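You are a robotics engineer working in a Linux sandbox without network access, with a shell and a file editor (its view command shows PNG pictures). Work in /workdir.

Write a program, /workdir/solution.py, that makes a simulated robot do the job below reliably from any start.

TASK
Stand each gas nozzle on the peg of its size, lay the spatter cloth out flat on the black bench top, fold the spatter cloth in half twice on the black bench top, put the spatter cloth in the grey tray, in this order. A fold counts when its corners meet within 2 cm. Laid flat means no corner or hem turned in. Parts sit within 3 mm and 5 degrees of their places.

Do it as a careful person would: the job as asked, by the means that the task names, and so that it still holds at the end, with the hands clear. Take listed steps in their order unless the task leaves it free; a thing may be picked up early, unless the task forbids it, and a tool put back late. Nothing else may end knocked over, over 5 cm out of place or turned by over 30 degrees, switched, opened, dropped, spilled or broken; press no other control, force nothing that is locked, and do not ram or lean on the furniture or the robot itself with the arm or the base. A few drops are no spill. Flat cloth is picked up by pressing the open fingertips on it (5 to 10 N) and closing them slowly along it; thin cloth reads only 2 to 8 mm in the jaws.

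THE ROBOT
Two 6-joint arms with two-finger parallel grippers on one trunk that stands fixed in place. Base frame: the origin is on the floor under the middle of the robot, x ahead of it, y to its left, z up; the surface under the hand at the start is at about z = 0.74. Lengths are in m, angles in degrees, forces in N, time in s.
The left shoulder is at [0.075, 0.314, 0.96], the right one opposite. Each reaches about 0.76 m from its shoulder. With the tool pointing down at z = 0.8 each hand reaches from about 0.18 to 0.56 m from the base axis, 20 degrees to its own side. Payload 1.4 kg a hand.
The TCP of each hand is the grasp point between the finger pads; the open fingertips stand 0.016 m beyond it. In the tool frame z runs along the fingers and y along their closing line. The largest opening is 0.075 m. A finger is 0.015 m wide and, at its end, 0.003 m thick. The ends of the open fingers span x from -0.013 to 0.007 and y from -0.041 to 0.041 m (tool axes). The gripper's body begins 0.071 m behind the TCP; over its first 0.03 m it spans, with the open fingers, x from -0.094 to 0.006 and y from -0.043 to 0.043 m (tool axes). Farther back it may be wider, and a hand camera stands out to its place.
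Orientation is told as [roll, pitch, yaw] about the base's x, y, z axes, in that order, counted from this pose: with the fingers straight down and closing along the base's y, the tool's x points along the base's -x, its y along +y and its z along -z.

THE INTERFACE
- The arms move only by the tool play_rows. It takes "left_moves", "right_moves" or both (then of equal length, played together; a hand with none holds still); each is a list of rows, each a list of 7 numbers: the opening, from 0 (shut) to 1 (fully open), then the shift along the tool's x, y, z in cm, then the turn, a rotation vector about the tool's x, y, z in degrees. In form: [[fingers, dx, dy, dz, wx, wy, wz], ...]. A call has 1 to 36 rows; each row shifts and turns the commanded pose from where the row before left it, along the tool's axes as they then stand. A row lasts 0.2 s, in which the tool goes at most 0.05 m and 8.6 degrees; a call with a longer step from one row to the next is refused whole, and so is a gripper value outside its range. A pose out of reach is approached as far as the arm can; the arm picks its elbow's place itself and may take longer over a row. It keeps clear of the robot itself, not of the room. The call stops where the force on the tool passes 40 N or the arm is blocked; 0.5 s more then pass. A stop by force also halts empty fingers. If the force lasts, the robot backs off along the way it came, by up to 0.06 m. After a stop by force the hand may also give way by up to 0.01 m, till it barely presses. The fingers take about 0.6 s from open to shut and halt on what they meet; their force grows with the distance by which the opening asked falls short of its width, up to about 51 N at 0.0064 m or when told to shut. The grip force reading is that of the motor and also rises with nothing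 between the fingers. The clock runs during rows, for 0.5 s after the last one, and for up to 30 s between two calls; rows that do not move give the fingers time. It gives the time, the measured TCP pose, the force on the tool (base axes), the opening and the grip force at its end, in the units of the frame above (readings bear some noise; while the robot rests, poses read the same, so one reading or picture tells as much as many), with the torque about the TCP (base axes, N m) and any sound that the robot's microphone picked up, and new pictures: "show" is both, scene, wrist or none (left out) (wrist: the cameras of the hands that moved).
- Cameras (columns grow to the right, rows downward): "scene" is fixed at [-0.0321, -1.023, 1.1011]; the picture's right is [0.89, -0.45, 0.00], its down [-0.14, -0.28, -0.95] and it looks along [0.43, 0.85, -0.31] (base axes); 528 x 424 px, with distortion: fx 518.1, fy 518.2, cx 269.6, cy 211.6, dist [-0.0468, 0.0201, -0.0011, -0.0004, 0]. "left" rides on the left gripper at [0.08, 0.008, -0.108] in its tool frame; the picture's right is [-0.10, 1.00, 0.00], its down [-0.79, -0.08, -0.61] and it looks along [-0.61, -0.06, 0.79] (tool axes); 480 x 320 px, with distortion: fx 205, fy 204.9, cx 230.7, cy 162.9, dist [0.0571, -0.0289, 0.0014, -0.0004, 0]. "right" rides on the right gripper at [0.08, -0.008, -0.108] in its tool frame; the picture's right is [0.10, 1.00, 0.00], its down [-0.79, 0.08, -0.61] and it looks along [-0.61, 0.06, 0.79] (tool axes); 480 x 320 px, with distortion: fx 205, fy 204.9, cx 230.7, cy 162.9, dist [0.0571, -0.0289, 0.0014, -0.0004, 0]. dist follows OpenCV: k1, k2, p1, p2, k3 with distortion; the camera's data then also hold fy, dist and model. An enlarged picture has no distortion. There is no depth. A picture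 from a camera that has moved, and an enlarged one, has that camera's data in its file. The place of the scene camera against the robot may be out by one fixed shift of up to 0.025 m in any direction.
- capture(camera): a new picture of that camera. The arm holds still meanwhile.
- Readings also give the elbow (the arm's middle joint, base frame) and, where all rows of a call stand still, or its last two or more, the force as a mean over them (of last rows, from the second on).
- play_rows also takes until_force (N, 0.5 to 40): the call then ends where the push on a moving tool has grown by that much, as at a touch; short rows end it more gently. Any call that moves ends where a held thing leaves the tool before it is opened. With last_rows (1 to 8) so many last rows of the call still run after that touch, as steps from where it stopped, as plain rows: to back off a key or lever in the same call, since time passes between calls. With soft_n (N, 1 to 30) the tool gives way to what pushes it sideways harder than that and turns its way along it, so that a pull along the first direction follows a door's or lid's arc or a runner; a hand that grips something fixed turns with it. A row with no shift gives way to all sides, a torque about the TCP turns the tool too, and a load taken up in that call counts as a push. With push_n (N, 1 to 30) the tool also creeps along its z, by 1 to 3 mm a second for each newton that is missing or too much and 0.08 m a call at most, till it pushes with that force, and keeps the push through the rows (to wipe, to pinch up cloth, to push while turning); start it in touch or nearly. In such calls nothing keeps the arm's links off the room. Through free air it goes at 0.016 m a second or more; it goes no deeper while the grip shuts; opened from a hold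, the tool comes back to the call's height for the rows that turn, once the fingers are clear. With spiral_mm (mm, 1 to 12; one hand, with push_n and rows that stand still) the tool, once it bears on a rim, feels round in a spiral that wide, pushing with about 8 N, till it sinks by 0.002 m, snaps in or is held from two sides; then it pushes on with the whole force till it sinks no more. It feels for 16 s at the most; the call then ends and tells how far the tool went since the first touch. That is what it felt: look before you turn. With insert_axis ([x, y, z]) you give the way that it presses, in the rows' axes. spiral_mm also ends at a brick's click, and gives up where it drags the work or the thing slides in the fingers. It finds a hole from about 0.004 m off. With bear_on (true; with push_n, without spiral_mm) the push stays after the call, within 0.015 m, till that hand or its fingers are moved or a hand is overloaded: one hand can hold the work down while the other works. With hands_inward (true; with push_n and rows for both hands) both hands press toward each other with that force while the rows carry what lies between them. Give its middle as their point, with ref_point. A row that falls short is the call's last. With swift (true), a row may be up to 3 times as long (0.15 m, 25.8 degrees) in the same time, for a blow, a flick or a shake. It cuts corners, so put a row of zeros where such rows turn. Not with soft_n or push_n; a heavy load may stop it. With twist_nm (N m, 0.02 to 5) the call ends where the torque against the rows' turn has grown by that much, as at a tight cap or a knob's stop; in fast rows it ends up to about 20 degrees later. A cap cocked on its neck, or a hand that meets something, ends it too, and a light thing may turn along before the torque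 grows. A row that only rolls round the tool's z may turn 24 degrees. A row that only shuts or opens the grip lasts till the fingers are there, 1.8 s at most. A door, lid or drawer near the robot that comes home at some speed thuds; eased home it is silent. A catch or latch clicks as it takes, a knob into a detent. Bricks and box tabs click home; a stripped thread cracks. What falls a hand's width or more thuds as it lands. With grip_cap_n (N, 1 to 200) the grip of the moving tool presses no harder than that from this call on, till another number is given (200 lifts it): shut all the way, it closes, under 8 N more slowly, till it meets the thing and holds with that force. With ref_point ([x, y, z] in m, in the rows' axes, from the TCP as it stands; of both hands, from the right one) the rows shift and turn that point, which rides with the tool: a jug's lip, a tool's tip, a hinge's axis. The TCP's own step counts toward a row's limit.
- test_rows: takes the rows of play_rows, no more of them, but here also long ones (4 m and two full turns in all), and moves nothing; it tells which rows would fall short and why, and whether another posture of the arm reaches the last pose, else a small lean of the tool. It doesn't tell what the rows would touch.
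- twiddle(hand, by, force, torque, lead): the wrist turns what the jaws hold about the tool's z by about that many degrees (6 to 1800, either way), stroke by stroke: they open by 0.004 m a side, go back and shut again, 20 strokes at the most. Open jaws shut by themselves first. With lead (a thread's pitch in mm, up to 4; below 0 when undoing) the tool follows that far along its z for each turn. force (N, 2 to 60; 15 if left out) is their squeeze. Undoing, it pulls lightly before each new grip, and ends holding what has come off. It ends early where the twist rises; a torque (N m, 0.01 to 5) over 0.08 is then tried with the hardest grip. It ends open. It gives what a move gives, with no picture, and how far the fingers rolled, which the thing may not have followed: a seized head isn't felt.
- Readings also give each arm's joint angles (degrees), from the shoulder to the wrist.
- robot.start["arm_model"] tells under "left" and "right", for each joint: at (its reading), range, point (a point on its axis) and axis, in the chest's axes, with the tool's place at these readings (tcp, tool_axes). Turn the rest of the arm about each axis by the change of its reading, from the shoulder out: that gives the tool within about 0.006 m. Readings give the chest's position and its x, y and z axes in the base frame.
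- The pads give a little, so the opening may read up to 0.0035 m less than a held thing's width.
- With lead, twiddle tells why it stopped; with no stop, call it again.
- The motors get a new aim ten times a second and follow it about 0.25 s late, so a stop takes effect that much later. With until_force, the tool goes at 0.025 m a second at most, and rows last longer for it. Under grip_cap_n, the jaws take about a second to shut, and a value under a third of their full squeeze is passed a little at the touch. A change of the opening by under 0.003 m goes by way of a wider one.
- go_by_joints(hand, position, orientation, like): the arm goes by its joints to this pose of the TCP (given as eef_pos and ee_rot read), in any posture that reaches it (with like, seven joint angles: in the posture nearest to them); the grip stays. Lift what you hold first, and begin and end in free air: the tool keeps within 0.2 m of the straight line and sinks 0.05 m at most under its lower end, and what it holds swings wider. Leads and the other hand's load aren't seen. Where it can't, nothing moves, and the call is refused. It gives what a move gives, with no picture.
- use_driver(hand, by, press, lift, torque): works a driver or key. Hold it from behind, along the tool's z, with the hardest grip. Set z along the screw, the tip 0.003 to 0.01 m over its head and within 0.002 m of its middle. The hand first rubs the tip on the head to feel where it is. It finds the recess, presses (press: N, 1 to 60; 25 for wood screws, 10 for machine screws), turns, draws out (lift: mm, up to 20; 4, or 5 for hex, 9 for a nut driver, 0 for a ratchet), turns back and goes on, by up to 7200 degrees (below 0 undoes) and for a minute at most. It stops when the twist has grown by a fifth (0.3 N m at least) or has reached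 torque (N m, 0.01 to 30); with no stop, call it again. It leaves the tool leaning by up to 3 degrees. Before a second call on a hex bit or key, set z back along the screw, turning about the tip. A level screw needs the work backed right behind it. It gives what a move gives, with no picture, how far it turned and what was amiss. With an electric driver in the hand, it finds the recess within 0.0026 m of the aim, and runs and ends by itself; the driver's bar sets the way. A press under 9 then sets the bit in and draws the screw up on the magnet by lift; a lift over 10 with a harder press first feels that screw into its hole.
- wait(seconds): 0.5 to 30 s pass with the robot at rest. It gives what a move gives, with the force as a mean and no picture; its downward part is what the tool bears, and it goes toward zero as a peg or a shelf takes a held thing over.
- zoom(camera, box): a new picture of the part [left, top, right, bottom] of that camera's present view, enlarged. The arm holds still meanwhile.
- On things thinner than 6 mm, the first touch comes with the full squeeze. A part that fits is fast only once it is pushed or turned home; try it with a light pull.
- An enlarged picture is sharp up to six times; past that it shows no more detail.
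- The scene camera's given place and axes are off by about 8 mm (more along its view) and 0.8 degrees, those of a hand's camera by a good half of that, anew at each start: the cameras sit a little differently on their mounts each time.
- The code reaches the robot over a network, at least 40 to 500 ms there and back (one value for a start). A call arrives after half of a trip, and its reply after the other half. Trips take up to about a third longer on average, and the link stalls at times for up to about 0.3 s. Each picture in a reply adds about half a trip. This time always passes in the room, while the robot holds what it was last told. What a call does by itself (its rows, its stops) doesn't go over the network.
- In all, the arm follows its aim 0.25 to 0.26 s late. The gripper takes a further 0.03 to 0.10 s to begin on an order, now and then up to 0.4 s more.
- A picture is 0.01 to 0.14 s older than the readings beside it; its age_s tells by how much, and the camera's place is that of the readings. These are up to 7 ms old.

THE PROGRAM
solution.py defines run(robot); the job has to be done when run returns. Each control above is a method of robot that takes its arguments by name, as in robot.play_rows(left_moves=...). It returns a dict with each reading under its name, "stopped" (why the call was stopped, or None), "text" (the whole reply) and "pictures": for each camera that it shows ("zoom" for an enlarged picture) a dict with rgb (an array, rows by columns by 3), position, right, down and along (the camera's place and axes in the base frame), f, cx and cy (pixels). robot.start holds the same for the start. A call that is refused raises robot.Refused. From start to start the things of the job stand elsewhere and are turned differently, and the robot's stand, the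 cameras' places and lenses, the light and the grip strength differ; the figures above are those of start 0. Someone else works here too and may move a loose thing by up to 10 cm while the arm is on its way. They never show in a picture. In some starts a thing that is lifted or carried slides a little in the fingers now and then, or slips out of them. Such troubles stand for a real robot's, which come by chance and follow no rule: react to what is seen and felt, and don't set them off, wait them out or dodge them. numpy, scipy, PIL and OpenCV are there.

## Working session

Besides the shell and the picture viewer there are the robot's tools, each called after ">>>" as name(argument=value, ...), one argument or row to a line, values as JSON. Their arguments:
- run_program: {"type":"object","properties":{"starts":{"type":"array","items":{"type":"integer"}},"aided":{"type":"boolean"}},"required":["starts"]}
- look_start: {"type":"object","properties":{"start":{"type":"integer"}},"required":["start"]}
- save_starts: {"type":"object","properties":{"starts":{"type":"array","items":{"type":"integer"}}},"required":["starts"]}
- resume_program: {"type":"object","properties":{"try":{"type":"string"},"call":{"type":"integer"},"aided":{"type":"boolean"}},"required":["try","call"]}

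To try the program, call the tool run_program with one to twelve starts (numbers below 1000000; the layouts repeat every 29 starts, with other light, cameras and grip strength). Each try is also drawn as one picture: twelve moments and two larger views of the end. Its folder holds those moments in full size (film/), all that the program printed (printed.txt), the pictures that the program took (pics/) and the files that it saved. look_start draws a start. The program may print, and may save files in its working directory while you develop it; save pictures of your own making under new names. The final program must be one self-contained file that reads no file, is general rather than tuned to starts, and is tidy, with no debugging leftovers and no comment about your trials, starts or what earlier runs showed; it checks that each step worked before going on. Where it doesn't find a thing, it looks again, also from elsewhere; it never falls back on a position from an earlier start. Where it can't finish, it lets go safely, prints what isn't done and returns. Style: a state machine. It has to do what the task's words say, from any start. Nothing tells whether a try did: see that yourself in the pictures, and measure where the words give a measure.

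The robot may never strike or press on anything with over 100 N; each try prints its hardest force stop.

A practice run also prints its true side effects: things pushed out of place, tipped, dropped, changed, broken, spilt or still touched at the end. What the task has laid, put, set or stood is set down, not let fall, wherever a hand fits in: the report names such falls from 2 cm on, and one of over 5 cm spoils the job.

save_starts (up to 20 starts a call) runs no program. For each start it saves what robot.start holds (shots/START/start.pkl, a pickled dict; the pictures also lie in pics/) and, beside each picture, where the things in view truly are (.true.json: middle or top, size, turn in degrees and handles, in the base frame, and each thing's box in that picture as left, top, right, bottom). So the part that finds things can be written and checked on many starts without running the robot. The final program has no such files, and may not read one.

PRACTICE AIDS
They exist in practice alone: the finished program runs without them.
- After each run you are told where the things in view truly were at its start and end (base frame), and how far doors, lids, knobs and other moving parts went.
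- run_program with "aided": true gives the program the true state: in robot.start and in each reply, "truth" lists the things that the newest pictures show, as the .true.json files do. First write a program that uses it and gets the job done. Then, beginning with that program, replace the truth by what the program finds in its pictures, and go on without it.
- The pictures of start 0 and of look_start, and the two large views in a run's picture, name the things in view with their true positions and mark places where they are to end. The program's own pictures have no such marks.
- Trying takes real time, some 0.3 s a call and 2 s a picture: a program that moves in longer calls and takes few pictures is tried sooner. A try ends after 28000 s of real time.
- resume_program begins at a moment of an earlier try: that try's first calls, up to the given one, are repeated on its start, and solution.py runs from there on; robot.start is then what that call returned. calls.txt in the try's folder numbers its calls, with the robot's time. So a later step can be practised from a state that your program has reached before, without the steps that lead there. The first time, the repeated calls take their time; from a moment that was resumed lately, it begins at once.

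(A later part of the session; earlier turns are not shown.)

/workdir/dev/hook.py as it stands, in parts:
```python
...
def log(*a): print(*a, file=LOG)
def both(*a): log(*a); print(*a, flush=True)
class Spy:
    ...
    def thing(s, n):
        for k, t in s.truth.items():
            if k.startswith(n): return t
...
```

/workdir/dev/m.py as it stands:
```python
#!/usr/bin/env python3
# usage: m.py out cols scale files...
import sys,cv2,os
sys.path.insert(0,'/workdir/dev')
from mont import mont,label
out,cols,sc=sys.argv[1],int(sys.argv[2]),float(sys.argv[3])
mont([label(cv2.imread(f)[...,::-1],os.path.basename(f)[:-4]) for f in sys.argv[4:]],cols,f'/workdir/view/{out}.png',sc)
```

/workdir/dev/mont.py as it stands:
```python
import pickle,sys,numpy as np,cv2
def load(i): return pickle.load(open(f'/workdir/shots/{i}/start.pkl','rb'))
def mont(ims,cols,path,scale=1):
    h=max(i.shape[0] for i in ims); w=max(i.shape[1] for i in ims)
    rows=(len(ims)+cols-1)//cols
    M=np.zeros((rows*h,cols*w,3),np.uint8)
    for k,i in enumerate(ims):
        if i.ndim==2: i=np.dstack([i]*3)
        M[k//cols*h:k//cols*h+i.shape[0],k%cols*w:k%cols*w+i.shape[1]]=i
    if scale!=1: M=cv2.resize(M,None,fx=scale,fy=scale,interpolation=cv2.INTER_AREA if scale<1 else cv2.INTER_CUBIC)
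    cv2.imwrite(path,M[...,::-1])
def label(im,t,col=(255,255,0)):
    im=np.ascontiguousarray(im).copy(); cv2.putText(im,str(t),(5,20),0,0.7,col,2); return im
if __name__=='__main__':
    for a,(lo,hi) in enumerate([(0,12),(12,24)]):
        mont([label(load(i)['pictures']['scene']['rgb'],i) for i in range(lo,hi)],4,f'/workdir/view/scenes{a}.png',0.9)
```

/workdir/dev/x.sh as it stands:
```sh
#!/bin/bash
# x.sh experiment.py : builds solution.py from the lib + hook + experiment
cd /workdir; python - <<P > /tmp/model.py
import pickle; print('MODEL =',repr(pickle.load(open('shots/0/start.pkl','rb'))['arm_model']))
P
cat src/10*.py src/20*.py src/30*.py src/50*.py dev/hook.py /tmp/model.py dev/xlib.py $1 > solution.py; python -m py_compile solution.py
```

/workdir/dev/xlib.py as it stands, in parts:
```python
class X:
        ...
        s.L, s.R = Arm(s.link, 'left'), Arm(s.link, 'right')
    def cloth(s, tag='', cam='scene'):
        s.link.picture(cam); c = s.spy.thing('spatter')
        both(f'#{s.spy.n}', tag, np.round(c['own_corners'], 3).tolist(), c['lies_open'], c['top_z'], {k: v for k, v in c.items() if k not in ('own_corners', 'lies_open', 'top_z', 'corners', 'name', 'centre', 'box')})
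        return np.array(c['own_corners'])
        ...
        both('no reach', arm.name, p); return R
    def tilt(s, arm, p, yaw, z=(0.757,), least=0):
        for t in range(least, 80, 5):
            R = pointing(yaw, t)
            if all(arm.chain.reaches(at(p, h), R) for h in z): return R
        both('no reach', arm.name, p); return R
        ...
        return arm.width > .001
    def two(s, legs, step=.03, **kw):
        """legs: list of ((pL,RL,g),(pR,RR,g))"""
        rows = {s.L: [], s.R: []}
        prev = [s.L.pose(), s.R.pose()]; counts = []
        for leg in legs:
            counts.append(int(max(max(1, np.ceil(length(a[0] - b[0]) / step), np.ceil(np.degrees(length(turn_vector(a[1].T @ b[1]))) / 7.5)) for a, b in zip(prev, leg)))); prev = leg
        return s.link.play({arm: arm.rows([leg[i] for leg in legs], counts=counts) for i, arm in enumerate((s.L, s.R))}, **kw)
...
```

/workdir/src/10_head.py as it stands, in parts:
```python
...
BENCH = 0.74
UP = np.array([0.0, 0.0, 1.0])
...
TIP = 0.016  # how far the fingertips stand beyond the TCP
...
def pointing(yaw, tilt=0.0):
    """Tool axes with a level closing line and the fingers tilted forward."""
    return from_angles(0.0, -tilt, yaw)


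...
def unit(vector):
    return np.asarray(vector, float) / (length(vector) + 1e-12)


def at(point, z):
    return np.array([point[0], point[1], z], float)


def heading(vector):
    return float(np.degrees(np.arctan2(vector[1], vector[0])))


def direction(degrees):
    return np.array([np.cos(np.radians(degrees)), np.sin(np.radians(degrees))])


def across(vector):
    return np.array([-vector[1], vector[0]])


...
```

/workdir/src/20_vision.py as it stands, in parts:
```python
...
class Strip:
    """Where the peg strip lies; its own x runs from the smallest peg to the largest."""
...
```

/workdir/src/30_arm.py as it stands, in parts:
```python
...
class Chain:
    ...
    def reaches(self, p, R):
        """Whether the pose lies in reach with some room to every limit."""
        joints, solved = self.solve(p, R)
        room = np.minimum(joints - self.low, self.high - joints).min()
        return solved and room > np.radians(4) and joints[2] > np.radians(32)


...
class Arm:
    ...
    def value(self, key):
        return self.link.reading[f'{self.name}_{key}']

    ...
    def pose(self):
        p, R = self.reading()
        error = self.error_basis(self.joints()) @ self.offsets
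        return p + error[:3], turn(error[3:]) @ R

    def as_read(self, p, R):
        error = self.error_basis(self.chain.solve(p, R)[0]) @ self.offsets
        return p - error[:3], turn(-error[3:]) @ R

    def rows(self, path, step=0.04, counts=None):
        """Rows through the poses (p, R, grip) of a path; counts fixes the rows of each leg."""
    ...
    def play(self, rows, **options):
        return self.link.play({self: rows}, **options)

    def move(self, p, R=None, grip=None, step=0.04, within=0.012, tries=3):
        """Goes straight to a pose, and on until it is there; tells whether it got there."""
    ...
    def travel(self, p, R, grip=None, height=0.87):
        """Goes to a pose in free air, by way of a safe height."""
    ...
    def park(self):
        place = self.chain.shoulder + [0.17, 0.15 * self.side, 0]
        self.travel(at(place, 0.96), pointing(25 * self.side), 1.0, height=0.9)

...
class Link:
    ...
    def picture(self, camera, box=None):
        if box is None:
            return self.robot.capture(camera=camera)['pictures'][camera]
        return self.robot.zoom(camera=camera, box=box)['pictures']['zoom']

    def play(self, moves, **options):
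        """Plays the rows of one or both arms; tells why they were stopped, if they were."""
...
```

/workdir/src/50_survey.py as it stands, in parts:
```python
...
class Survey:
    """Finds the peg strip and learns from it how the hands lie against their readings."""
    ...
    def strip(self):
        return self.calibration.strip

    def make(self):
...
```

View /workdir/view/a.png

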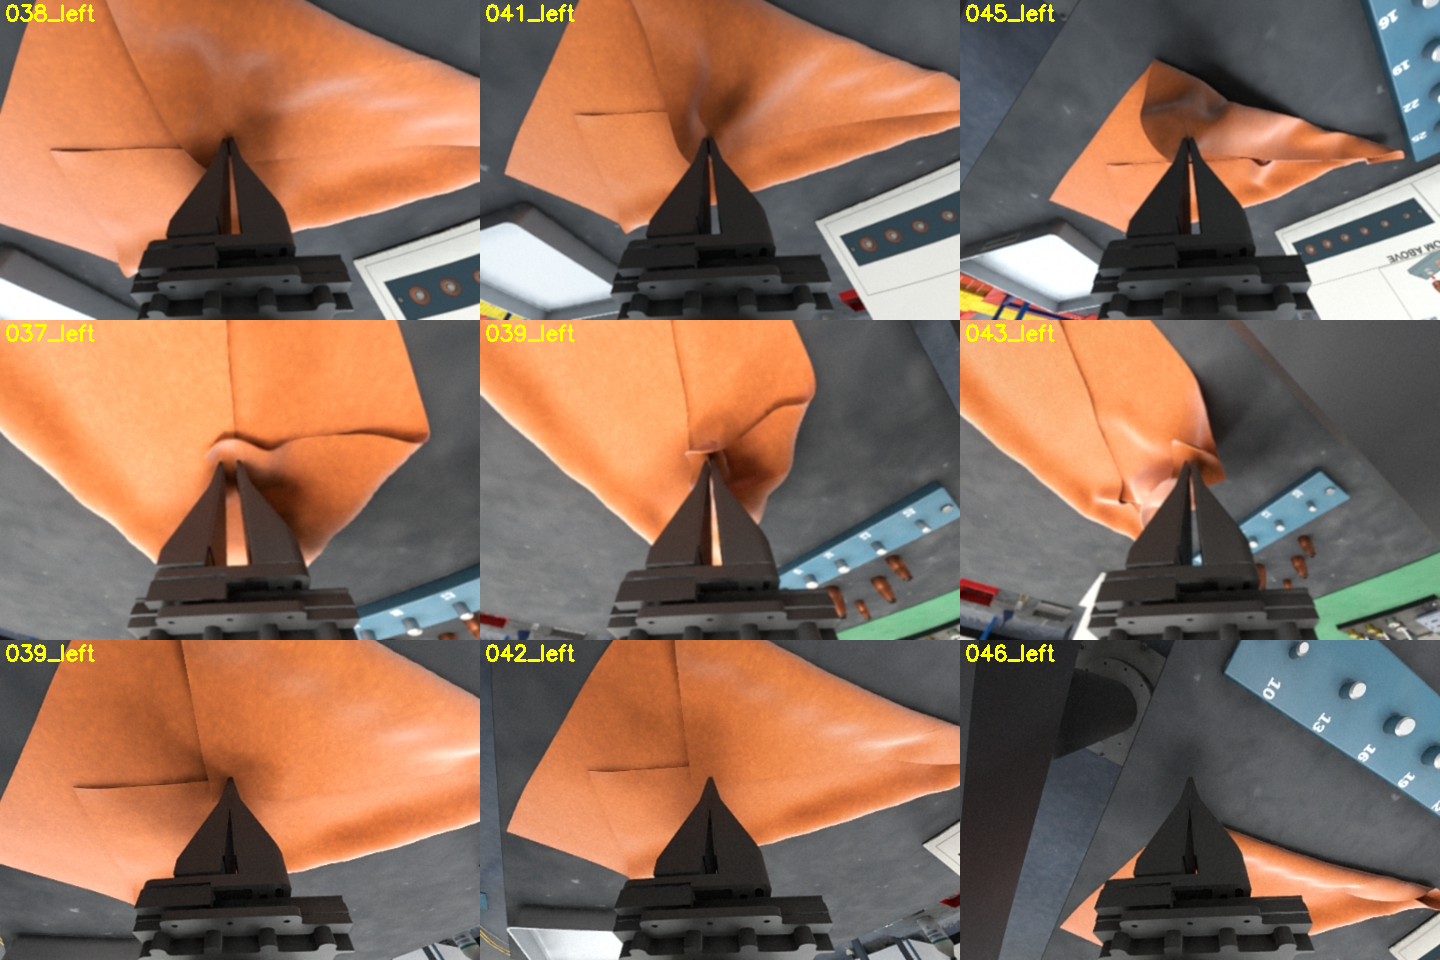

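```bash
cd /workdir/runs; grep -h "^#2[5-9] \|^#3[23] " 012_start25/log.txt | sed 's/np.float64//g; s/.insert_axis.*)\]//' | cut -c1-520; grep -h "stopped" 012_start14/log.txt | cut -c200-; grep -h "out of reach" 011_start21/log.txt | cut -c1-500;  python - <<'E'
import pickle
m=pickle.load(open('/workdir/shots/0/start.pkl','rb'))['arm_model']['left']
print(m)
d=pickle.load(open('/workdir/runs/012_start25/log.pkl','rb'))
for p in d[-5:]: print(p['n'],p['state']['left_joint angles'],p['state']['left_elbow'],p['state']['left_eef_pos'])
E
```

```text
#25 t=41.4 play_rows {'left_moves': 13} | l [0.3797, -0.0231, 0.8302] [-3.1, 5.4, -58.2] F[2.4, -1.7, 0.4] w0.0451 0.2 {'left hand out of reach, approached as far as the arm can': 'row 12 (row 12: joint 4 at its end (1 is at the shoulder); short by 0.009 m and 1.0 degrees)'}
#26 t=42.5 play_rows {'left_moves': 1} | l [0.3897, -0.0342, 0.8103] [-2.6, 3.4, -59.8] F[-0.1, 1.1, 1.3] w0.0451 0.0
#27 t=43.4 play_rows {'left_moves': 1} | l [0.394, -0.0396, 0.8098] [-2.2, 1.8, -59.9] F[-0.8, 0.6, 1.8] w0.0451 0.0 {'left hand out of reach, approached as far as the arm can': 'row 1 (row 1: joint 4 at its end (1 is at the shoulder); short by 0.015 m and 2.0 degrees)'}
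#28 t=44.8 play_rows {'left_moves': 3} | l [0.3773, -0.0227, 0.7515] [-3.4, 8.9, -60.1] F[2.5, -2.5, -0.1] w0.0451 0.0
#29 t=46.7 play_rows {'left_moves': 6, 'push_n': 4, } | l [0.3923, -0.0388, 0.7631] [-1.9, 2.9, -59.9] F[0.7, -1.3, 6.7] w0.0449 0.0
#32 t=53.7 play_rows {'left_moves': 4} | l [0.3745, -0.0211, 0.7826] [-3.5, 9.4, -60.2] F[1.6, -1.4, -0.7] w0.0 43.1 {'left hand out of reach, approached as far as the arm can': 'row 4 (row 4: joint 4 at its end (1 is at the shoulder); short by 0.015 m and 0.0 degrees)'}
#33 t=55.1 play_rows {'left_moves': 3} | l [0.3863, -0.0323, 0.8104] [-2.4, 4.3, -59.7] F[-0.4, -0.9, -0.3] w0.0 42.6 {'left hand out of reach, approached as far as the arm can': 'row 3 (row 3: joint 4 at its end (1 is at the shoulder); short by 0.015 m and 1.0 degrees)'}
stopped': 'stopped in row 8 (left hand): the held thing left the tool; the commanded pose is now the measured one', 'stopped in row 8 (left hand)': 'the held thing left the tool; the commanded pose is now the measured one'}
#21 t=39.4 play_rows {'right_moves': 4} | r [0.3547, 0.2967, 0.8749] [27.3, -36.7, 22.6] F[-0.2, -1.0, -0.4] w0.075 0.1 {'right hand out of reach, approached as far as the arm can': 'row 2 (row 2: the arm is stretched; short by 0.008 m and 2.0 degrees)'}
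#22 t=40.3 play_rows {'right_moves': 3} | r [0.3564, 0.295, 0.8681] [26.3, -36.7, 23.4] F[-0.2, 0.8, 0.4] w0.075 0.0 {'right hand out of reach, approached as far as the arm can': 'row 1 (row 1: the arm is stretched; short by 0.019 m and 5.0 degrees)'}
#23 t=41.2 play_rows {'right_moves': 3} | r [0.358, 0.2942, 0.8687] [25.9, -37.2, 24.2] F[-1.5, -1.4, 0.6] w0.075 0.1 {'right hand out of reach, approached as far as the arm can': 'row 1 (row 1: the arm is stretched; short by 0.019 m and 4.0 degrees)'}
{'at': [-42.68, 4.65, 0.0, 103.71, 71.32, 90.58, -42.52], 'range': [[-148.0, 173.0], [-88.0, 118.0], [0.0, 0.0], [2.0, 175.0], [-88.0, 88.0], [2.0, 178.0], [-118.0, 118.0]], 'point': [[0.06, 0.3, -0.0409], [0.0747, 0.3135, 0.0], [0.0747, 0.3135, 0.0], [0.0905, 0.3281, 0.2631], [0.2753, 0.4985, 0.2429], [0.3046, 0.5256, 0.1691], [0.2755, 0.4992, 0.1336]], 'axis': [[0.0, 0.0, -1.0], [-0.6779, 0.7351, 0.0], [0.0, 0.0, 0.0], [-0.6779, 0.7351, 0.0], [-0.6779, 0.7351, 0.0], [0.7351, 0.6779, 0.0054], [0.0029, -0.0111, 0.9999]], 'slides': [False, False, False, False, False, False, False], 'tcp': [0.2311, 0.5005, 0.0027], 'tool_axes': [[-1.0, -0.0028, 0.0029], [-0.0028, 0.9999, 0.0111], [-0.0029, 0.0111, -0.9999]]}
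31 [46.6, 78.1, 0.0, 29.2, 77.7, 88.9, -13.5] [0.2509, 0.098, 1.0139] [0.3857, -0.034, 0.7627]
34 [46.3, 77.6, 0.0, 19.4, 87.8, 88.7, -13.3] [0.252, 0.0989, 1.017] [0.3863, -0.0323, 0.8104]
35 [46.3, 77.6, 0.0, 19.4, 87.8, 88.7, -13.3] [0.252, 0.0989, 1.017] [0.3863, -0.0323, 0.8104]
37 [44.7, 38.8, 0.0, 78.0, 66.1, 88.7, -14.6] [0.1921, 0.1689, 1.1658] [0.3327, 0.0399, 0.8707]
38 [44.7, 38.8, 0.0, 78.0, 66.1, 88.7, -14.6] [0.1921, 0.1689, 1.1658] [0.3327, 0.0399, 0.8707]
```

```bash
cd /workdir; mkdir -p dev/cals; python - <<'E'
s=open('/workdir/dev/xlib.py').read()
s=s.replace('''    def cloth(s,''','''    def calibrate(s):
        import glob
        k = os.getcwd().split('start')[-1]; s.k = int(k)
        old = sorted(glob.glob(f'/workdir/runs/*_start{k}/cal.pkl'))
        if old:
            d = pickle.load(open(old[-1], 'rb'))
            s.L.offsets, s.L.shift, s.R.offsets, s.R.shift, pose = d; s.strip = Strip(*pose)
        else:
            v = Survey(s.L, s.R); v.make(); s.strip = v.strip
            pickle.dump((s.L.offsets, s.L.shift, s.R.offsets, s.R.shift, s.strip.pose), open('cal.pkl', 'wb'))
    def cloth(s,''')
a=s.index('    def tilt(s'); b=s.index('    def two(s')
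s=s[:a]+'''    def tilt(s, arm, p, yaw, z=(0.757, .82), least=0):
        for t in range(least, 80, 5):
            R = pointing(yaw, t)
            if all(arm.chain.reaches(*arm.as_read(at(p, h), R)) for h in z): return R
        both('no reach', arm.name, p); return R
    def pinch(s, arm, p, R, op=0.045, f=7, n=10):
        g = op / .075; tip = at(p, BENCH) - R[:, 2] * TIP
        arm.travel(tip + UP * .04, R, g, height=.83); arm.move(tip + UP * .012, R, step=.015, tries=2, within=.005)
        ax = [float(a) for a in R.T @ -UP]
        arm.play([[g, 0, 0, 0, 0, 0, 0]] * 6, push_n=f, insert_axis=ax)
        q, Q = arm.pose()
        st = arm.play([[g * (1 - (i + 1) / n), 0, 0, 0, 0, 0, 0] for i in range(n)] + [[0] * 7] * 2, push_n=f, insert_axis=ax)
        if st: arm.play([[0] * 7] * 2)
        both('pinch', arm.name, arm.width, arm.value('finger_force'), 'tip', q + Q[:, 2] * TIP - at(p, BENCH), 'roll', round(np.degrees(Q[2, 1]), 1), 'moved', arm.pose()[0] - q, st and st[:60])
        return arm.width > .001
'''+s[b:]
open('/workdir/dev/xlib.py','w').write(s)
E
cat > dev/x1.py <<'E'
def go(x):
    L, R = x.L, x.R
    x.calibrate(); R.park()
    c = x.cloth('start')[:, :2]
    bx, by = x.spy.thing('black')['top'][:2]
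    u = unit(c[3] - c[0]); v = across(u)
    p, yaw = c[0] + u * .032 + v * .012, heading(-v)
    RL = x.tilt(L, p, yaw)
    if not x.pinch(L, p, RL): return
    q = p + v * .1 + [0, .03]
    L.play(L.rows([(at(p, .83), RL, 0), (at(q, .87), pointing(-45, 20), 0)], .02)); x.cloth('aside')
    h = heading(c[3] - c[1]) + 37.3; u = direction(h); v = -across(u)
    p = c[1] + u * .032 + v * .012
    RR = x.tilt(R, p, h - 90)
    if not x.pinch(R, p, RR): return
    x.link.picture('right')
    R.move(at(p, .82), RR, step=.015, tries=1); x.cloth('both')
    y0 = by + .0; w = .175; near = bx - .31
    def pair(xx, z, t): return ((np.array([xx, y0 + w, z]), pointing(0, t), 0), (np.array([xx, y0 - w, z]), pointing(0, t), 0))
    x.two([pair(near + .08, .98, 20), pair(near + .15, 1.11, 45)]); x.cloth('up'); x.link.picture('left'); x.link.picture('right')
    x.two([pair(near + .3, 1.10, 65)]); x.cloth('far')
    x.two([pair(near + .3, 1.04, 55), pair(near + .2, .95, 35), pair(near + .1, .85, 20), pair(near + .02, .785, 20), pair(near, .77, 20)], step=.02); x.cloth('down'); x.link.picture('left'); x.link.picture('right')
    x.link.play({a: [[.6, 0, 0, 0, 0, 0, 0]] * 3 for a in (L, R)})
    x.link.play({a: [[.6, 0, 0, -2, 0, 0, 0]] * 5 for a in (L, R)}); x.link.picture('left'); x.link.picture('right')
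    L.park(); R.park(); x.cloth('end')
E
dev/x.sh dev/x1.py
```

```text
(no output)
```

>>> run_program(
  starts=[1,14,24],
  aided=true,
)

```text
start 1: the program ran to its end; ended at 102 s after 54 calls; force stops 0; side effects: none; picture: runs/013_start1/film.png
truly, at the start (base frame, m): ten millimetre gas nozzle middle [0.388, 0.447, 0.756], turned -37.0 degrees; thirteen millimetre gas nozzle middle [0.467, 0.362, 0.758], turned -84.0 degrees; sixteen millimetre gas nozzle middle [0.412, 0.398, 0.759], turned -49.0 degrees; nineteen millimetre gas nozzle middle [0.491, 0.42, 0.761], turned -2.0 degrees; twenty-two millimetre gas nozzle middle [0.573, 0.395, 0.762], turned 152.0 degrees; twenty-five millimetre gas nozzle middle [0.499, 0.472, 0.763], turned 113.0 degrees; spatter cloth middle [0.43, 0.041, 0.745], its own corners [[0.397, 0.009, 0.744], [0.306, -0.185, 0.741], [0.324, -0.053, 0.742], [0.591, 0.266, 0.765]], 51% lying open; black bench top top [0.55, 0.02, 0.74], turned -90.0 degrees; grey tray top [0.436, -0.385, 0.744], turned -109.0 degrees
truly, at the end (base frame, m): ten millimetre gas nozzle middle [0.388, 0.447, 0.756], turned -37.0 degrees; thirteen millimetre gas nozzle middle [0.467, 0.362, 0.758], turned -84.0 degrees; sixteen millimetre gas nozzle middle [0.412, 0.398, 0.759], turned -49.0 degrees; nineteen millimetre gas nozzle middle [0.491, 0.42, 0.761], turned -2.0 degrees; twenty-two millimetre gas nozzle middle [0.573, 0.395, 0.762], turned 152.0 degrees; twenty-five millimetre gas nozzle middle [0.499, 0.472, 0.763], turned 113.0 degrees; spatter cloth middle [0.386, 0.013, 0.742], its own corners [[0.192, 0.224, 0.741], [0.234, -0.203, 0.741], [0.56, -0.203, 0.742], [0.546, 0.235, 0.741]], 96%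 lying open; black bench top top [0.55, 0.02, 0.74], turned -90.0 degrees; grey tray top [0.436, -0.385, 0.744], turned -109.0 degrees; grey tray middle [0.436, -0.385, 0.757], turned -109.0 degrees
#24 start [[0.397, 0.009, 0.744], [0.306, -0.185, 0.741], [0.324, -0.053, 0.742], [0.591, 0.266, 0.765]] 0.51 0.768 {}
pinch left 0.0022 52.1 tip [0.0007 0.0016 0.0028] roll 0.2 moved [-0.0001 -0.0003 -0.0006] None
#30 aside [[0.337, 0.115, 0.821], [0.307, -0.184, 0.741], [0.322, -0.052, 0.742], [0.543, 0.259, 0.791]] 0.55 0.852 {}
pinch right 0.0025 25.6 tip [-0.0014 -0.0002  0.0002] roll 0.1 moved [-0.     -0.0005 -0.0004] None
#37 both [[0.336, 0.116, 0.821], [0.3, -0.155, 0.77], [0.314, -0.073, 0.763], [0.532, 0.246, 0.792]] 0.53 0.852 {}
#39 up [[0.417, 0.19, 1.097], [0.395, -0.153, 1.074], [0.462, -0.207, 0.828], [0.42, 0.208, 0.813]] 0.15 1.124 {}
#43 far [[0.57, 0.191, 1.111], [0.562, -0.152, 1.083], [0.63, -0.19, 0.842], [0.582, 0.207, 0.821]] 0.15 1.135 {}
#45 down [[0.299, 0.195, 0.764], [0.278, -0.151, 0.755], [0.56, -0.203, 0.742], [0.546, 0.235, 0.741]] 0.8 0.799 {}
#54 end [[0.192, 0.224, 0.741], [0.234, -0.203, 0.741], [0.56, -0.203, 0.742], [0.546, 0.235, 0.741]] 0.96 0.762 {}
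real 319

start 14: the program ran to its end; ended at 96 s after 56 calls; force stops 0; side effects: none; picture: runs/013_start14/film.png
truly, at the start (base frame, m): ten millimetre gas nozzle middle [0.405, 0.496, 0.756], turned 58.0 degrees; thirteen millimetre gas nozzle middle [0.295, 0.395, 0.758], turned -3.0 degrees; sixteen millimetre gas nozzle middle [0.34, 0.44, 0.759], turned -85.0 degrees; nineteen millimetre gas nozzle middle [0.488, 0.425, 0.761], turned 105.0 degrees; twenty-two millimetre gas nozzle middle [0.538, 0.446, 0.762], turned 90.0 degrees; twenty-five millimetre gas nozzle middle [0.411, 0.404, 0.763], turned 34.0 degrees; spatter cloth middle [0.346, 0.026, 0.745], its own corners [[0.308, 0.0, 0.744], [0.187, -0.177, 0.741], [0.226, -0.05, 0.742], [0.541, 0.222, 0.765]], 52% lying open; black bench top top [0.5, 0.02, 0.74], turned -90.0 degrees; grey tray top [0.422, -0.388, 0.744], turned -93.0 degrees; wide bush middle [0.345, 0.84, 0.757], turned -90.0 degrees; corner boss middle [0.4, 0.84, 0.757], turned -90.0 degrees; wide bush middle [0.345, 0.89, 0.757], turned -90.0 degrees
truly, at the end (base frame, m): ten millimetre gas nozzle middle [0.405, 0.496, 0.756], turned 58.0 degrees; thirteen millimetre gas nozzle middle [0.295, 0.395, 0.758], turned -3.0 degrees; sixteen millimetre gas nozzle middle [0.34, 0.44, 0.759], turned -85.0 degrees; nineteen millimetre gas nozzle middle [0.488, 0.425, 0.761], turned 105.0 degrees; twenty-two millimetre gas nozzle middle [0.538, 0.446, 0.762], turned 90.0 degrees; twenty-five millimetre gas nozzle middle [0.411, 0.404, 0.763], turned 34.0 degrees; spatter cloth middle [0.331, 0.024, 0.743], its own corners [[0.136, 0.224, 0.736], [0.23, -0.189, 0.741], [0.499, -0.193, 0.741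], [0.481, 0.247, 0.741]], 89% lying open; black bench top top [0.5, 0.02, 0.74], turned -90.0 degrees; grey tray top [0.422, -0.388, 0.744], turned -93.0 degrees; grey tray middle [0.422, -0.388, 0.757], turned -93.0 degrees
#24 start [[0.308, 0.0, 0.744], [0.187, -0.177, 0.741], [0.226, -0.05, 0.742], [0.541, 0.222, 0.765]] 0.52 0.768 {}
pinch left 0.0019 51.0 tip [-0.0003  0.0015  0.0004] roll -0.3 moved [-0.0003 -0.0009 -0.0006] None
#30 aside [[0.265, 0.111, 0.813], [0.188, -0.177, 0.741], [0.224, -0.048, 0.742], [0.468, 0.252, 0.763]] 0.57 0.852 {}
pinch right 0.0086 39.6 tip [-0.0024 -0.001   0.0026] roll 0.1 moved [-0.0006  0.0015 -0.0004] None
#37 both [[0.264, 0.11, 0.815], [0.225, -0.16, 0.768], [0.205, -0.058, 0.752], [0.47, 0.245, 0.762]] 0.55 0.852 {}
#39 up [[0.361, 0.16, 1.089], [0.374, -0.167, 1.097], [0.371, -0.22, 0.85], [0.377, 0.21, 0.809]] 0.17 1.129 {}
#43 far [[0.519, 0.159, 1.1], [0.523, -0.175, 1.111], [0.541, -0.225, 0.864], [0.56, 0.203, 0.819]] 0.17 1.141 {}
#45 down [[0.252, 0.161, 0.769], [0.262, -0.165, 0.756], [0.498, -0.193, 0.741], [0.48, 0.247, 0.741]] 0.81 0.809 {}
#56 end [[0.136, 0.224, 0.736], [0.23, -0.189, 0.741], [0.499, -0.193, 0.741], [0.481, 0.247, 0.741]] 0.89 0.769 {}
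real 299

start 24: the program ran to its end; ended at 109 s after 54 calls; force stops 0; side effects: none; picture: runs/013_start24/film.png
truly, at the start (base frame, m): ten millimetre gas nozzle middle [0.445, 0.476, 0.756], turned -54.0 degrees; thirteen millimetre gas nozzle middle [0.465, 0.385, 0.758], turned 42.0 degrees; sixteen millimetre gas nozzle middle [0.304, 0.328, 0.759], turned -142.0 degrees; nineteen millimetre gas nozzle middle [0.616, 0.382, 0.761], turned 107.0 degrees; twenty-two millimetre gas nozzle middle [0.546, 0.419, 0.762], turned 110.0 degrees; twenty-five millimetre gas nozzle middle [0.381, 0.366, 0.763], turned -153.0 degrees; spatter cloth middle [0.501, -0.042, 0.745], its own corners [[0.464, -0.07, 0.744], [0.352, -0.252, 0.741], [0.384, -0.123, 0.742], [0.686, 0.163, 0.765]], 52% lying open; black bench top top [0.6, -0.03, 0.74], turned -90.0 degrees; grey tray top [0.484, -0.429, 0.744], turned -70.0 degrees; grey tray middle [0.484, -0.429, 0.757], turned -70.0 degrees; wide bush middle [0.445, 0.79, 0.757], turned -90.0 degrees
truly, at the end (base frame, m): ten millimetre gas nozzle middle [0.445, 0.476, 0.756], turned -54.0 degrees; thirteen millimetre gas nozzle middle [0.465, 0.385, 0.758], turned 42.0 degrees; sixteen millimetre gas nozzle middle [0.304, 0.328, 0.759], turned -142.0 degrees; nineteen millimetre gas nozzle middle [0.616, 0.382, 0.761], turned 107.0 degrees; twenty-two millimetre gas nozzle middle [0.546, 0.419, 0.762], turned 110.0 degrees; twenty-five millimetre gas nozzle middle [0.381, 0.366, 0.763], turned -153.0 degrees; spatter cloth middle [0.435, -0.034, 0.742], its own corners [[0.24, 0.173, 0.741], [0.324, -0.219, 0.741], [0.62, -0.244, 0.741], [0.59, 0.195, 0.741]], 97% lying open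; black bench top top [0.6, -0.03, 0.74], turned -90.0 degrees; grey tray top [0.484, -0.429, 0.744], turned -70.0 degrees; grey tray middle [0.484, -0.429, 0.757], turned -70.0 degrees; wide bush middle [0.445, 0.79, 0.757], turned -90.0 degrees
#24 start [[0.464, -0.07, 0.744], [0.352, -0.252, 0.741], [0.384, -0.123, 0.742], [0.686, 0.163, 0.765]] 0.52 0.768 {}
pinch left 0.0024 49.2 tip [ 0.001  -0.0023  0.003 ] roll 0.1 moved [ 0.0072 -0.0121 -0.0012] None
#30 aside [[0.412, 0.05, 0.812], [0.364, -0.249, 0.741], [0.401, -0.122, 0.742], [0.653, 0.157, 0.786]] 0.55 0.843 {}
pinch right 0.0027 9.3 tip [-0.0007  0.0028 -0.0014] roll -0.2 moved [ 0.0002 -0.0003 -0.0007] None
#37 both [[0.411, 0.05, 0.813], [0.357, -0.222, 0.768], [0.386, -0.14, 0.757], [0.642, 0.145, 0.792]] 0.55 0.843 {}
#39 up [[0.471, 0.144, 1.097], [0.455, -0.206, 1.084], [0.506, -0.261, 0.824], [0.512, 0.157, 0.815]] 0.17 1.13 {}
#43 far [[0.629, 0.148, 1.102], [0.614, -0.206, 1.09], [0.65, -0.27, 0.834], [0.669, 0.158, 0.816]] 0.17 1.133 {}
#45 down [[0.327, 0.161, 0.75], [0.318, -0.208, 0.741], [0.62, -0.244, 0.741], [0.59, 0.195, 0.741]] 0.86 0.78 {}
#54 end [[0.24, 0.173, 0.741], [0.324, -0.219, 0.741], [0.62, -0.244, 0.741], [0.59, 0.195, 0.741]] 0.97 0.766 {}
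real 355
```

```bash
cd /workdir/runs; ../dev/m.py a 5 0.65 $(for s in 1 14 24; do ls 013_start$s/pics/*.png | tail -n 10; done); grep -h "out of reach\|stopped" 013_start*/log.txt | cut -c1-420
```

```text
#44 t=89.5 play_rows {'left_moves': 27, 'right_moves': 27} | l [0.2751, 0.2, 0.7894] [2.0, -19.0, -4.9] F[3.0, -0.4, 0.1] w0.0022 52.2 | r [0.2839, -0.1442, 0.7946] [0.8, -21.2, 1.0] F[1.1, 0.6, -0.9] w0.0025 25.6 {'left hand out of reach, approached as far as the arm can': "row 25 (row 25: the arm would meet the robot's body; short by 0.009 m and 0.0 degrees)", 'right hand out of reach, approached as far as the arm 
#44 t=83.7 play_rows {'left_moves': 27, 'right_moves': 27} | l [0.2356, 0.1855, 0.798] [-2.7, -21.0, -0.4] F[0.6, -1.0, 0.4] w0.0019 50.7 | r [0.2283, -0.1547, 0.7907] [4.2, -18.5, -4.3] F[0.6, 0.1, 0.3] w0.0024 7.1 {'left hand out of reach, approached as far as the arm can': "row 25 (row 25: the arm would meet the robot's body; short by 0.014 m and 0.0 degrees)", 'right hand out of reach, approached as far as the ar
#52 t=91.0 play_rows {'left_moves': 8} | l [0.2048, 0.2503, 0.9181] [-1.6, -16.4, 4.9] F[0.5, -0.7, 0.1] w0.075 0.1 {'left hand out of reach, approached as far as the arm can': "row 3 (row 3: the arm would meet the robot's body; short by 0.02 m and 2.0 degrees)"}
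#53 t=92.1 play_rows {'left_moves': 6} | l [0.2049, 0.2502, 0.9182] [-1.6, -16.4, 4.9] F[-0.6, -0.5, -0.2] w0.075 0.0 {'left hand out of reach, approached as far as the arm can': "row 1 (row 1: the arm would meet the robot's body; short by 0.036 m and 4.0 degrees)"}
#54 t=93.2 play_rows {'left_moves': 6} | l [0.2049, 0.2502, 0.9182] [-1.6, -16.4, 4.9] F[-0.3, -0.8, -1.0] w0.075 0.0 {'left hand out of reach, approached as far as the arm can': "row 1 (row 1: the arm would meet the robot's body; short by 0.036 m and 4.0 degrees)"}
```

View /workdir/view/a.png

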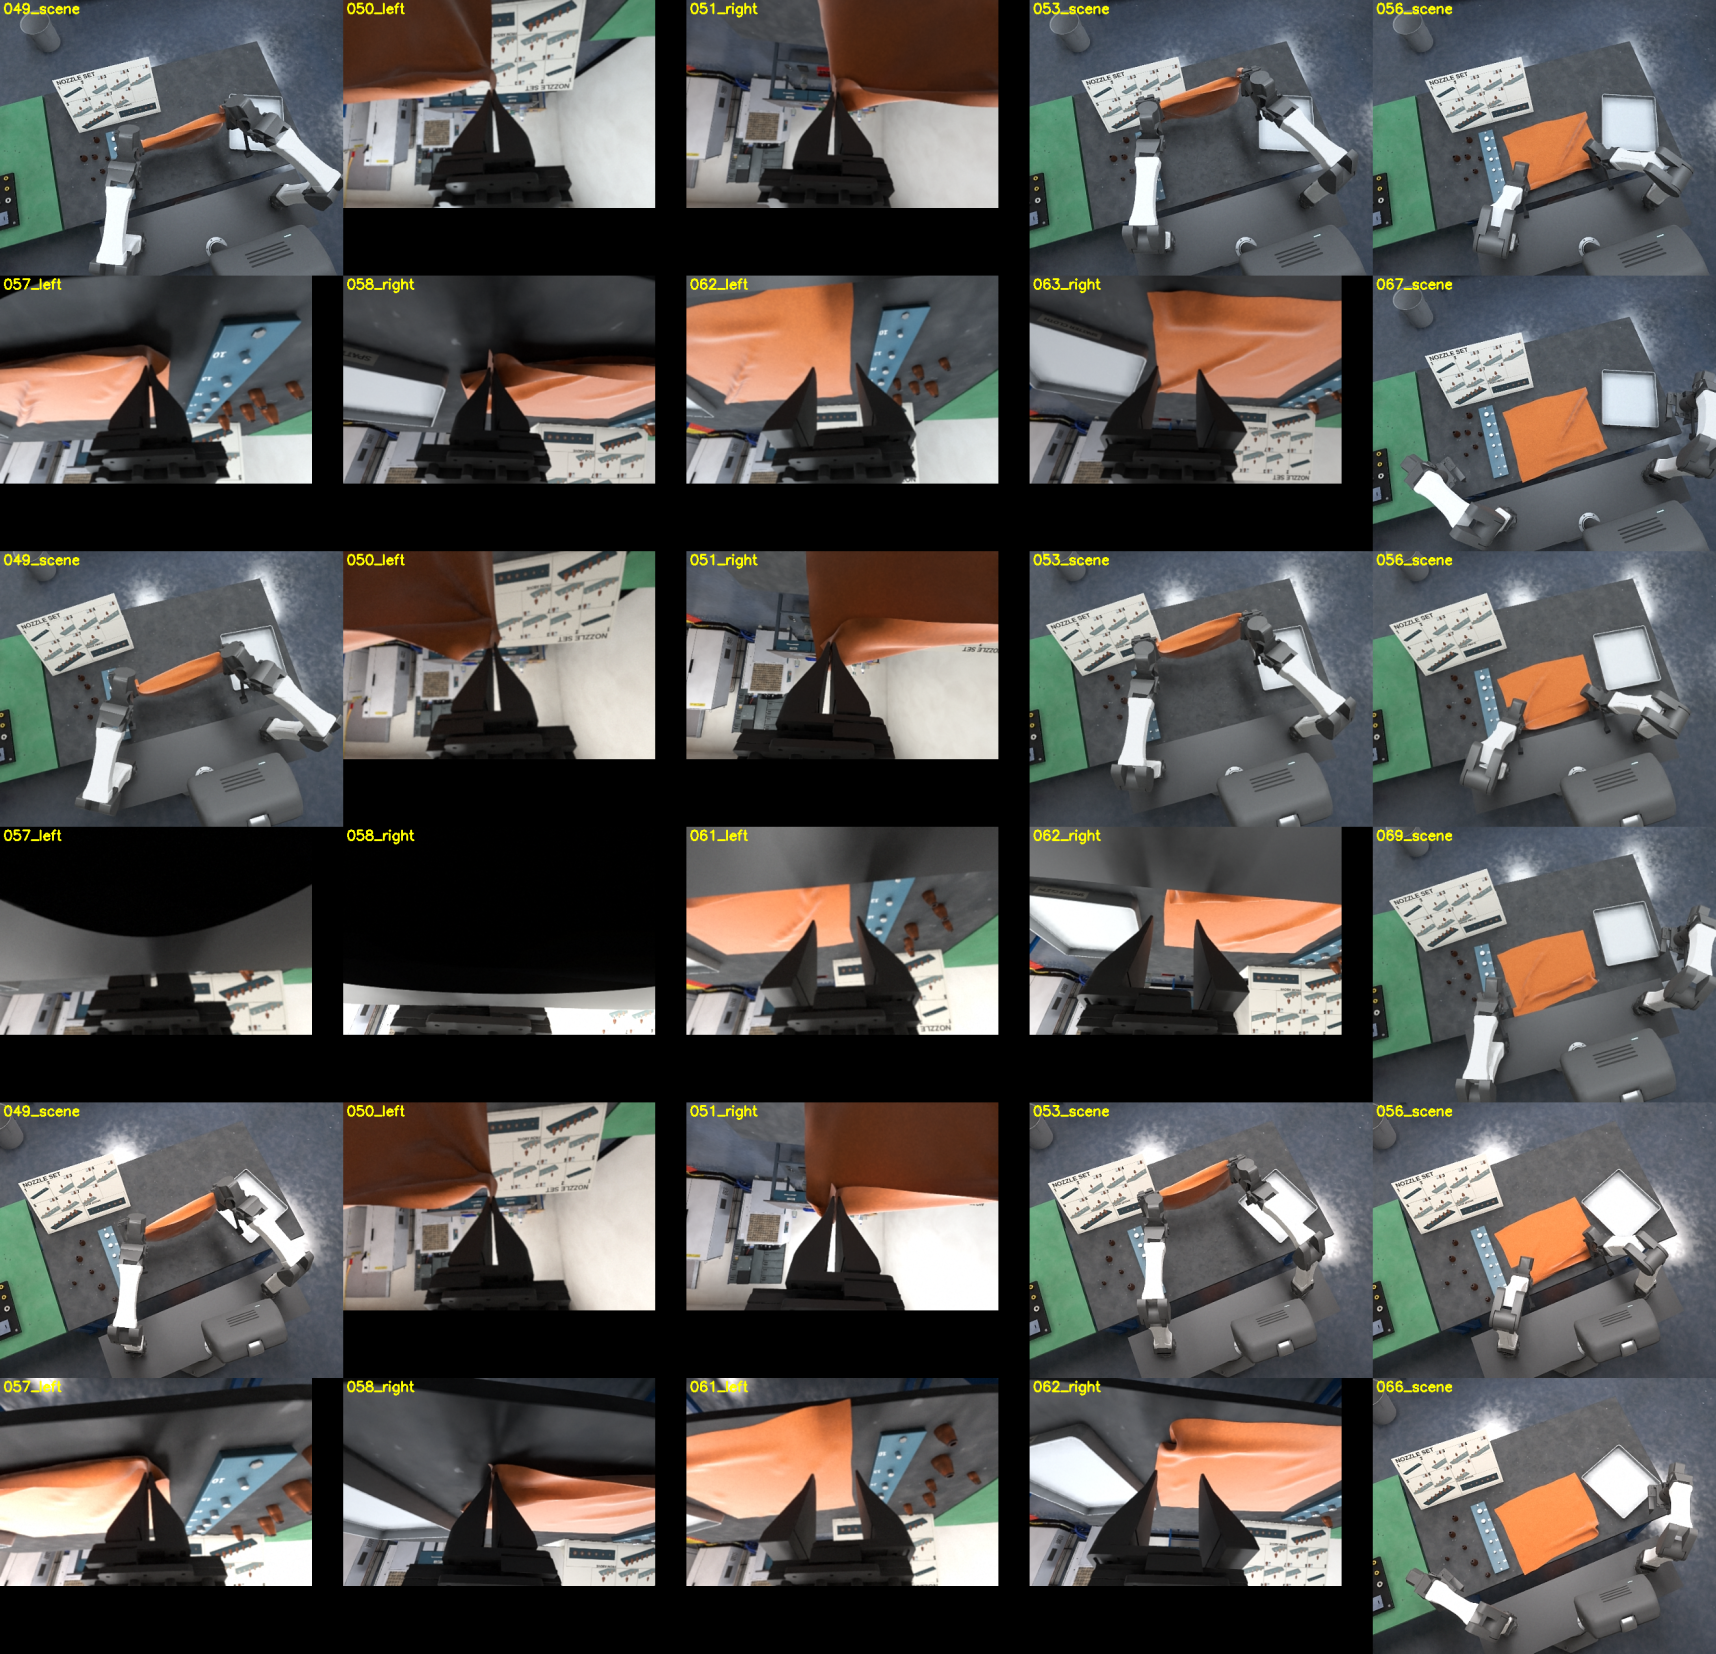

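```bash
cd /workdir; cat > dev/x4.py <<'E'
import re
def go(x):
    L, R = x.L, x.R
    R.park(); L.move([.35, .25, .92], pointing(0))
    first = True
    for y in (.3, .15, 0.):
        for yaw in (0, -45, -90, 45, 90):
            out = []
            for t in (-30, -15, 0, 15, 30):
                Rm = pointing(yaw, t); z = BENCH - Rm[2, 2] * TIP
                path = [([.36, y, .85], Rm, .6), ([.36, y, z], Rm, .6)] + [([.36 - .01 * k, y, z], Rm, .6) for k in range(1, 25)]
                rows = L.rows(path, counts=[1] * len(path))
                r = x.spy.robot.test_rows(left_moves=[[float(a) for a in w] for w in rows])
                if first: log(r); first = False
                txt = r['text']; m = re.findall(r'row (\d+): ([^;)]*)', txt)
                m = [(int(a), b) for a, b in m]
                out.append(f"{.36 - .01 * (m[0][0] - 2):.2f}{'B' if 'body' in m[0][1] else 'j' + m[0][1][6] if 'joint' in m[0][1] else '?'}" if m else '<.12')
            both(y, yaw, out)
E
dev/x.sh dev/x4.py
```

```text
(no output)
```

>>> run_program(
  starts=[14],
)

```text
start 14: the program ran to its end; ended at 32 s after 79 calls; force stops 0; side effects: none; picture: runs/014_start14/film.png
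truly, at the start (base frame, m): ten millimetre gas nozzle middle [0.405, 0.496, 0.756], turned 58.0 degrees; thirteen millimetre gas nozzle middle [0.295, 0.395, 0.758], turned -3.0 degrees; sixteen millimetre gas nozzle middle [0.34, 0.44, 0.759], turned -85.0 degrees; nineteen millimetre gas nozzle middle [0.488, 0.425, 0.761], turned 105.0 degrees; twenty-two millimetre gas nozzle middle [0.538, 0.446, 0.762], turned 90.0 degrees; twenty-five millimetre gas nozzle middle [0.411, 0.404, 0.763], turned 34.0 degrees; spatter cloth middle [0.346, 0.026, 0.745], its own corners [[0.308, 0.0, 0.744], [0.187, -0.177, 0.741], [0.226, -0.05, 0.742], [0.541, 0.222, 0.765]], 52% lying open; black bench top top [0.5, 0.02, 0.74], turned -90.0 degrees; grey tray top [0.422, -0.388, 0.744], turned -93.0 degrees; wide bush middle [0.345, 0.84, 0.757], turned -90.0 degrees; corner boss middle [0.4, 0.84, 0.757], turned -90.0 degrees; wide bush middle [0.345, 0.89, 0.757], turned -90.0 degrees
truly, at the end (base frame, m): ten millimetre gas nozzle middle [0.405, 0.496, 0.756], turned 58.0 degrees; thirteen millimetre gas nozzle middle [0.295, 0.395, 0.758], turned -3.0 degrees; sixteen millimetre gas nozzle middle [0.34, 0.44, 0.759], turned -85.0 degrees; nineteen millimetre gas nozzle middle [0.488, 0.425, 0.761], turned 105.0 degrees; twenty-two millimetre gas nozzle middle [0.538, 0.446, 0.762], turned 90.0 degrees; twenty-five millimetre gas nozzle middle [0.411, 0.404, 0.763], turned 34.0 degrees; spatter cloth middle [0.346, 0.026, 0.745], its own corners [[0.308, 0.0, 0.744], [0.187, -0.177, 0.741], [0.226, -0.05, 0.742], [0.541, 0.222, 0.765]], 52% lying open; black bench top top [0.5, 0.02, 0.74], turned -90.0 degrees; grey tray top [0.422, -0.388, 0.744], turned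 -93.0 degrees; grey tray middle [0.422, -0.388, 0.757], turned -93.0 degrees; nozzle leaflet middle [0.701, 0.382, 0.873], turned -85.0 degrees
0.3 0 ['0.14B', '0.16B', '0.19B', '0.28B', '0.30B']
0.3 -45 ['0.18B', '0.19B', '0.20B', '0.25B', '0.26B']
0.3 -90 ['0.22B', '0.22B', '0.22B', '0.22B', '0.22B']
0.3 45 ['0.18B', '0.19B', '0.20B', '0.26B', '0.27B']
0.3 90 ['0.22B', '0.22B', '0.22B', '0.22B', '0.22B']
0.15 0 ['0.37j4', '0.15B', '0.16B', '0.28B', '0.30B']
0.15 -45 ['0.37j4', '0.19B', '0.20B', '0.25B', '0.26B']
0.15 -90 ['0.22B', '0.22B', '0.22B', '0.22B', '0.22B']
0.15 45 ['0.18B', '0.19B', '0.20B', '0.26B', '0.27B']
0.15 90 ['0.22B', '0.22B', '0.25j6', '0.34j6', '0.37j6']
0.0 0 ['0.37j4', '0.15B', '0.16B', '0.28B', '0.30B']
0.0 -45 ['0.37j4', '0.37j4', '0.20B', '0.24B', '0.26B']
0.0 -90 ['0.37j4', '0.22B', '0.22B', '0.22B', '0.22B']
0.0 45 ['0.18B', '0.19B', '0.21B', '0.26B', '0.27B']
0.0 90 ['0.37j6', '0.37j6', '0.37j6', '0.37j6', '0.37j6']
real 75
```

```bash
cd /workdir
python - <<'E'
s=open('/workdir/dev/xlib.py').read()
s=s.replace('''    def two(s''','''    def pinch2(s, goals, op=0.045, f=7, n=10):
        g = op / .075; arms = (s.L, s.R)
        tips = [(at(p, BENCH) - R[:, 2] * TIP, R) for p, R in goals]
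        s.two([tuple((t + UP * .1, R, g) for t, R in tips), tuple((t + UP * .04, R, g) for t, R in tips)], step=.045)
        for _ in range(2): s.two([tuple((t + UP * .012, R, g) for t, R in tips)], step=.015)
        ax = [float(a) for a in goals[0][1].T @ -UP]
        s.link.play({a: [[g, 0, 0, 0, 0, 0, 0]] * 6 for a in arms}, push_n=f, insert_axis=ax)
        q = [a.pose() for a in arms]
        st = s.link.play({a: [[g * (1 - (i + 1) / n), 0, 0, 0, 0, 0, 0] for i in range(n)] + [[0] * 7] * 2 for a in arms}, push_n=f, insert_axis=ax)
        if st: s.link.play({a: [[0] * 7] * 2 for a in arms})
        for a, (P, Q), (p, R) in zip(arms, q, goals):
            both('pinch', a.name, a.width, a.value('finger_force'), 'tip', P + Q[:, 2] * TIP - at(p, BENCH), 'roll', round(np.degrees(Q[2, 1]), 1), 'moved', a.pose()[0] - P, st and st[:60])
        return all(a.width > .001 for a in arms)
    def release(s, arms, op=.05):
        g = op / .075
        s.link.play({a: [[g * k / 4, 0, 0, 0, 0, 0, 0] for k in (1, 2, 3, 4, 4)] for a in arms})
        s.link.play({a: a.rows([(a.pose()[0] + UP * .1, a.pose()[1], g)], counts=[6]) for a in arms})
    def two(s''')
s=s.replace("np.round(c['own_corners'], 3).tolist()","(np.array(c['own_corners'])*1000-[0,0,740]).round().astype(int).tolist()")
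open('/workdir/dev/xlib.py','w').write(s)
E
cat > dev/x5.py <<'E'
def tipgoal(p, h, R): return (at(p, BENCH + h) - R[:, 2] * TIP, R, 0)
def go(x):
    L, R = x.L, x.R
    x.calibrate(); R.park()
    c = x.cloth('start')[:, :2]
    bx, by = x.spy.thing('black')['top'][:2]
    u = unit(c[3] - c[0]); v = across(u)
    p, yaw = c[0] + u * .032 + v * .012, heading(-v)
    RL = x.tilt(L, p, yaw)
    if not x.pinch(L, p, RL): return
    q = p + v * .1 + [0, .03]
    L.play(L.rows([(at(p, .83), RL, 0), (at(q, .87), pointing(-45, 20), 0)], .02))
    h = heading(c[3] - c[1]) + 37.3; u = direction(h); v = -across(u)
    p = c[1] + u * .032 + v * .012
    RR = x.tilt(R, p, h - 90)
    if not x.pinch(R, p, RR): return
    R.move(at(p, .82), RR, step=.015, tries=1)
    y0 = by + .005; w = .18; xn = max(.225, bx - .32)
    def pair(xx, h, t): return (tipgoal([xx, y0 + w], h, pointing(0, t)), tipgoal([xx, y0 - w], h, pointing(0, t)))
    x.two([pair(xn + .08, .24, 20), pair(xn + .06, .39, 45), pair(xn - .02, .39, 45)]); x.cloth('up')
    x.two([pair(xn + .0, .34, 45), pair(xn + .14, .22, 35), pair(xn + .27, .08, 30), pair(xn + .32, .02, 30), pair(xn + .34, .008, 30)], step=.02); x.cloth('down'); x.link.picture('left'); x.link.picture('right')
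    x.release([L, R]); x.link.picture('left'); x.link.picture('right')
    c = x.cloth('flat')[:, :2]
    # fold 1
    order = sorted(c, key=lambda a: a[0]); nr, nl = sorted(order[:2], key=lambda a: a[1]); fr, fl = sorted(order[2:], key=lambda a: a[1])
    e = unit(fl - fr); d = -across(e); yaw = heading(d)
    pl, pr = fl - e * .032 - d * .012, fr + e * .032 - d * .012
    if not x.pinch2([(pl, pointing(yaw, 30)), (pr, pointing(yaw, 30))]): return
    tl, tr = nl - e * .036 + d * .012, nr + e * .036 + d * .012
    legs = []
    for s, h, t in ((.03, .04, 30), (.2, .11, 25), (.5, .15, 15), (.8, .10, 0), (.96, .035, -10), (1, .012, -10)):
        legs.append((tipgoal(pl + s * (tl - pl), h, pointing(yaw, t)), tipgoal(pr + s * (tr - pr), h, pointing(yaw, t))))
    x.two(legs, step=.02); x.two(legs[-1:]); x.cloth('fold1 down'); x.link.picture('left'); x.link.picture('right')
    x.release([L, R]); x.link.picture('left'); x.link.picture('right')
    L.park(); R.park(); c = x.cloth('fold1')
E
dev/x.sh dev/x5.py
```

```text
(no output)
```

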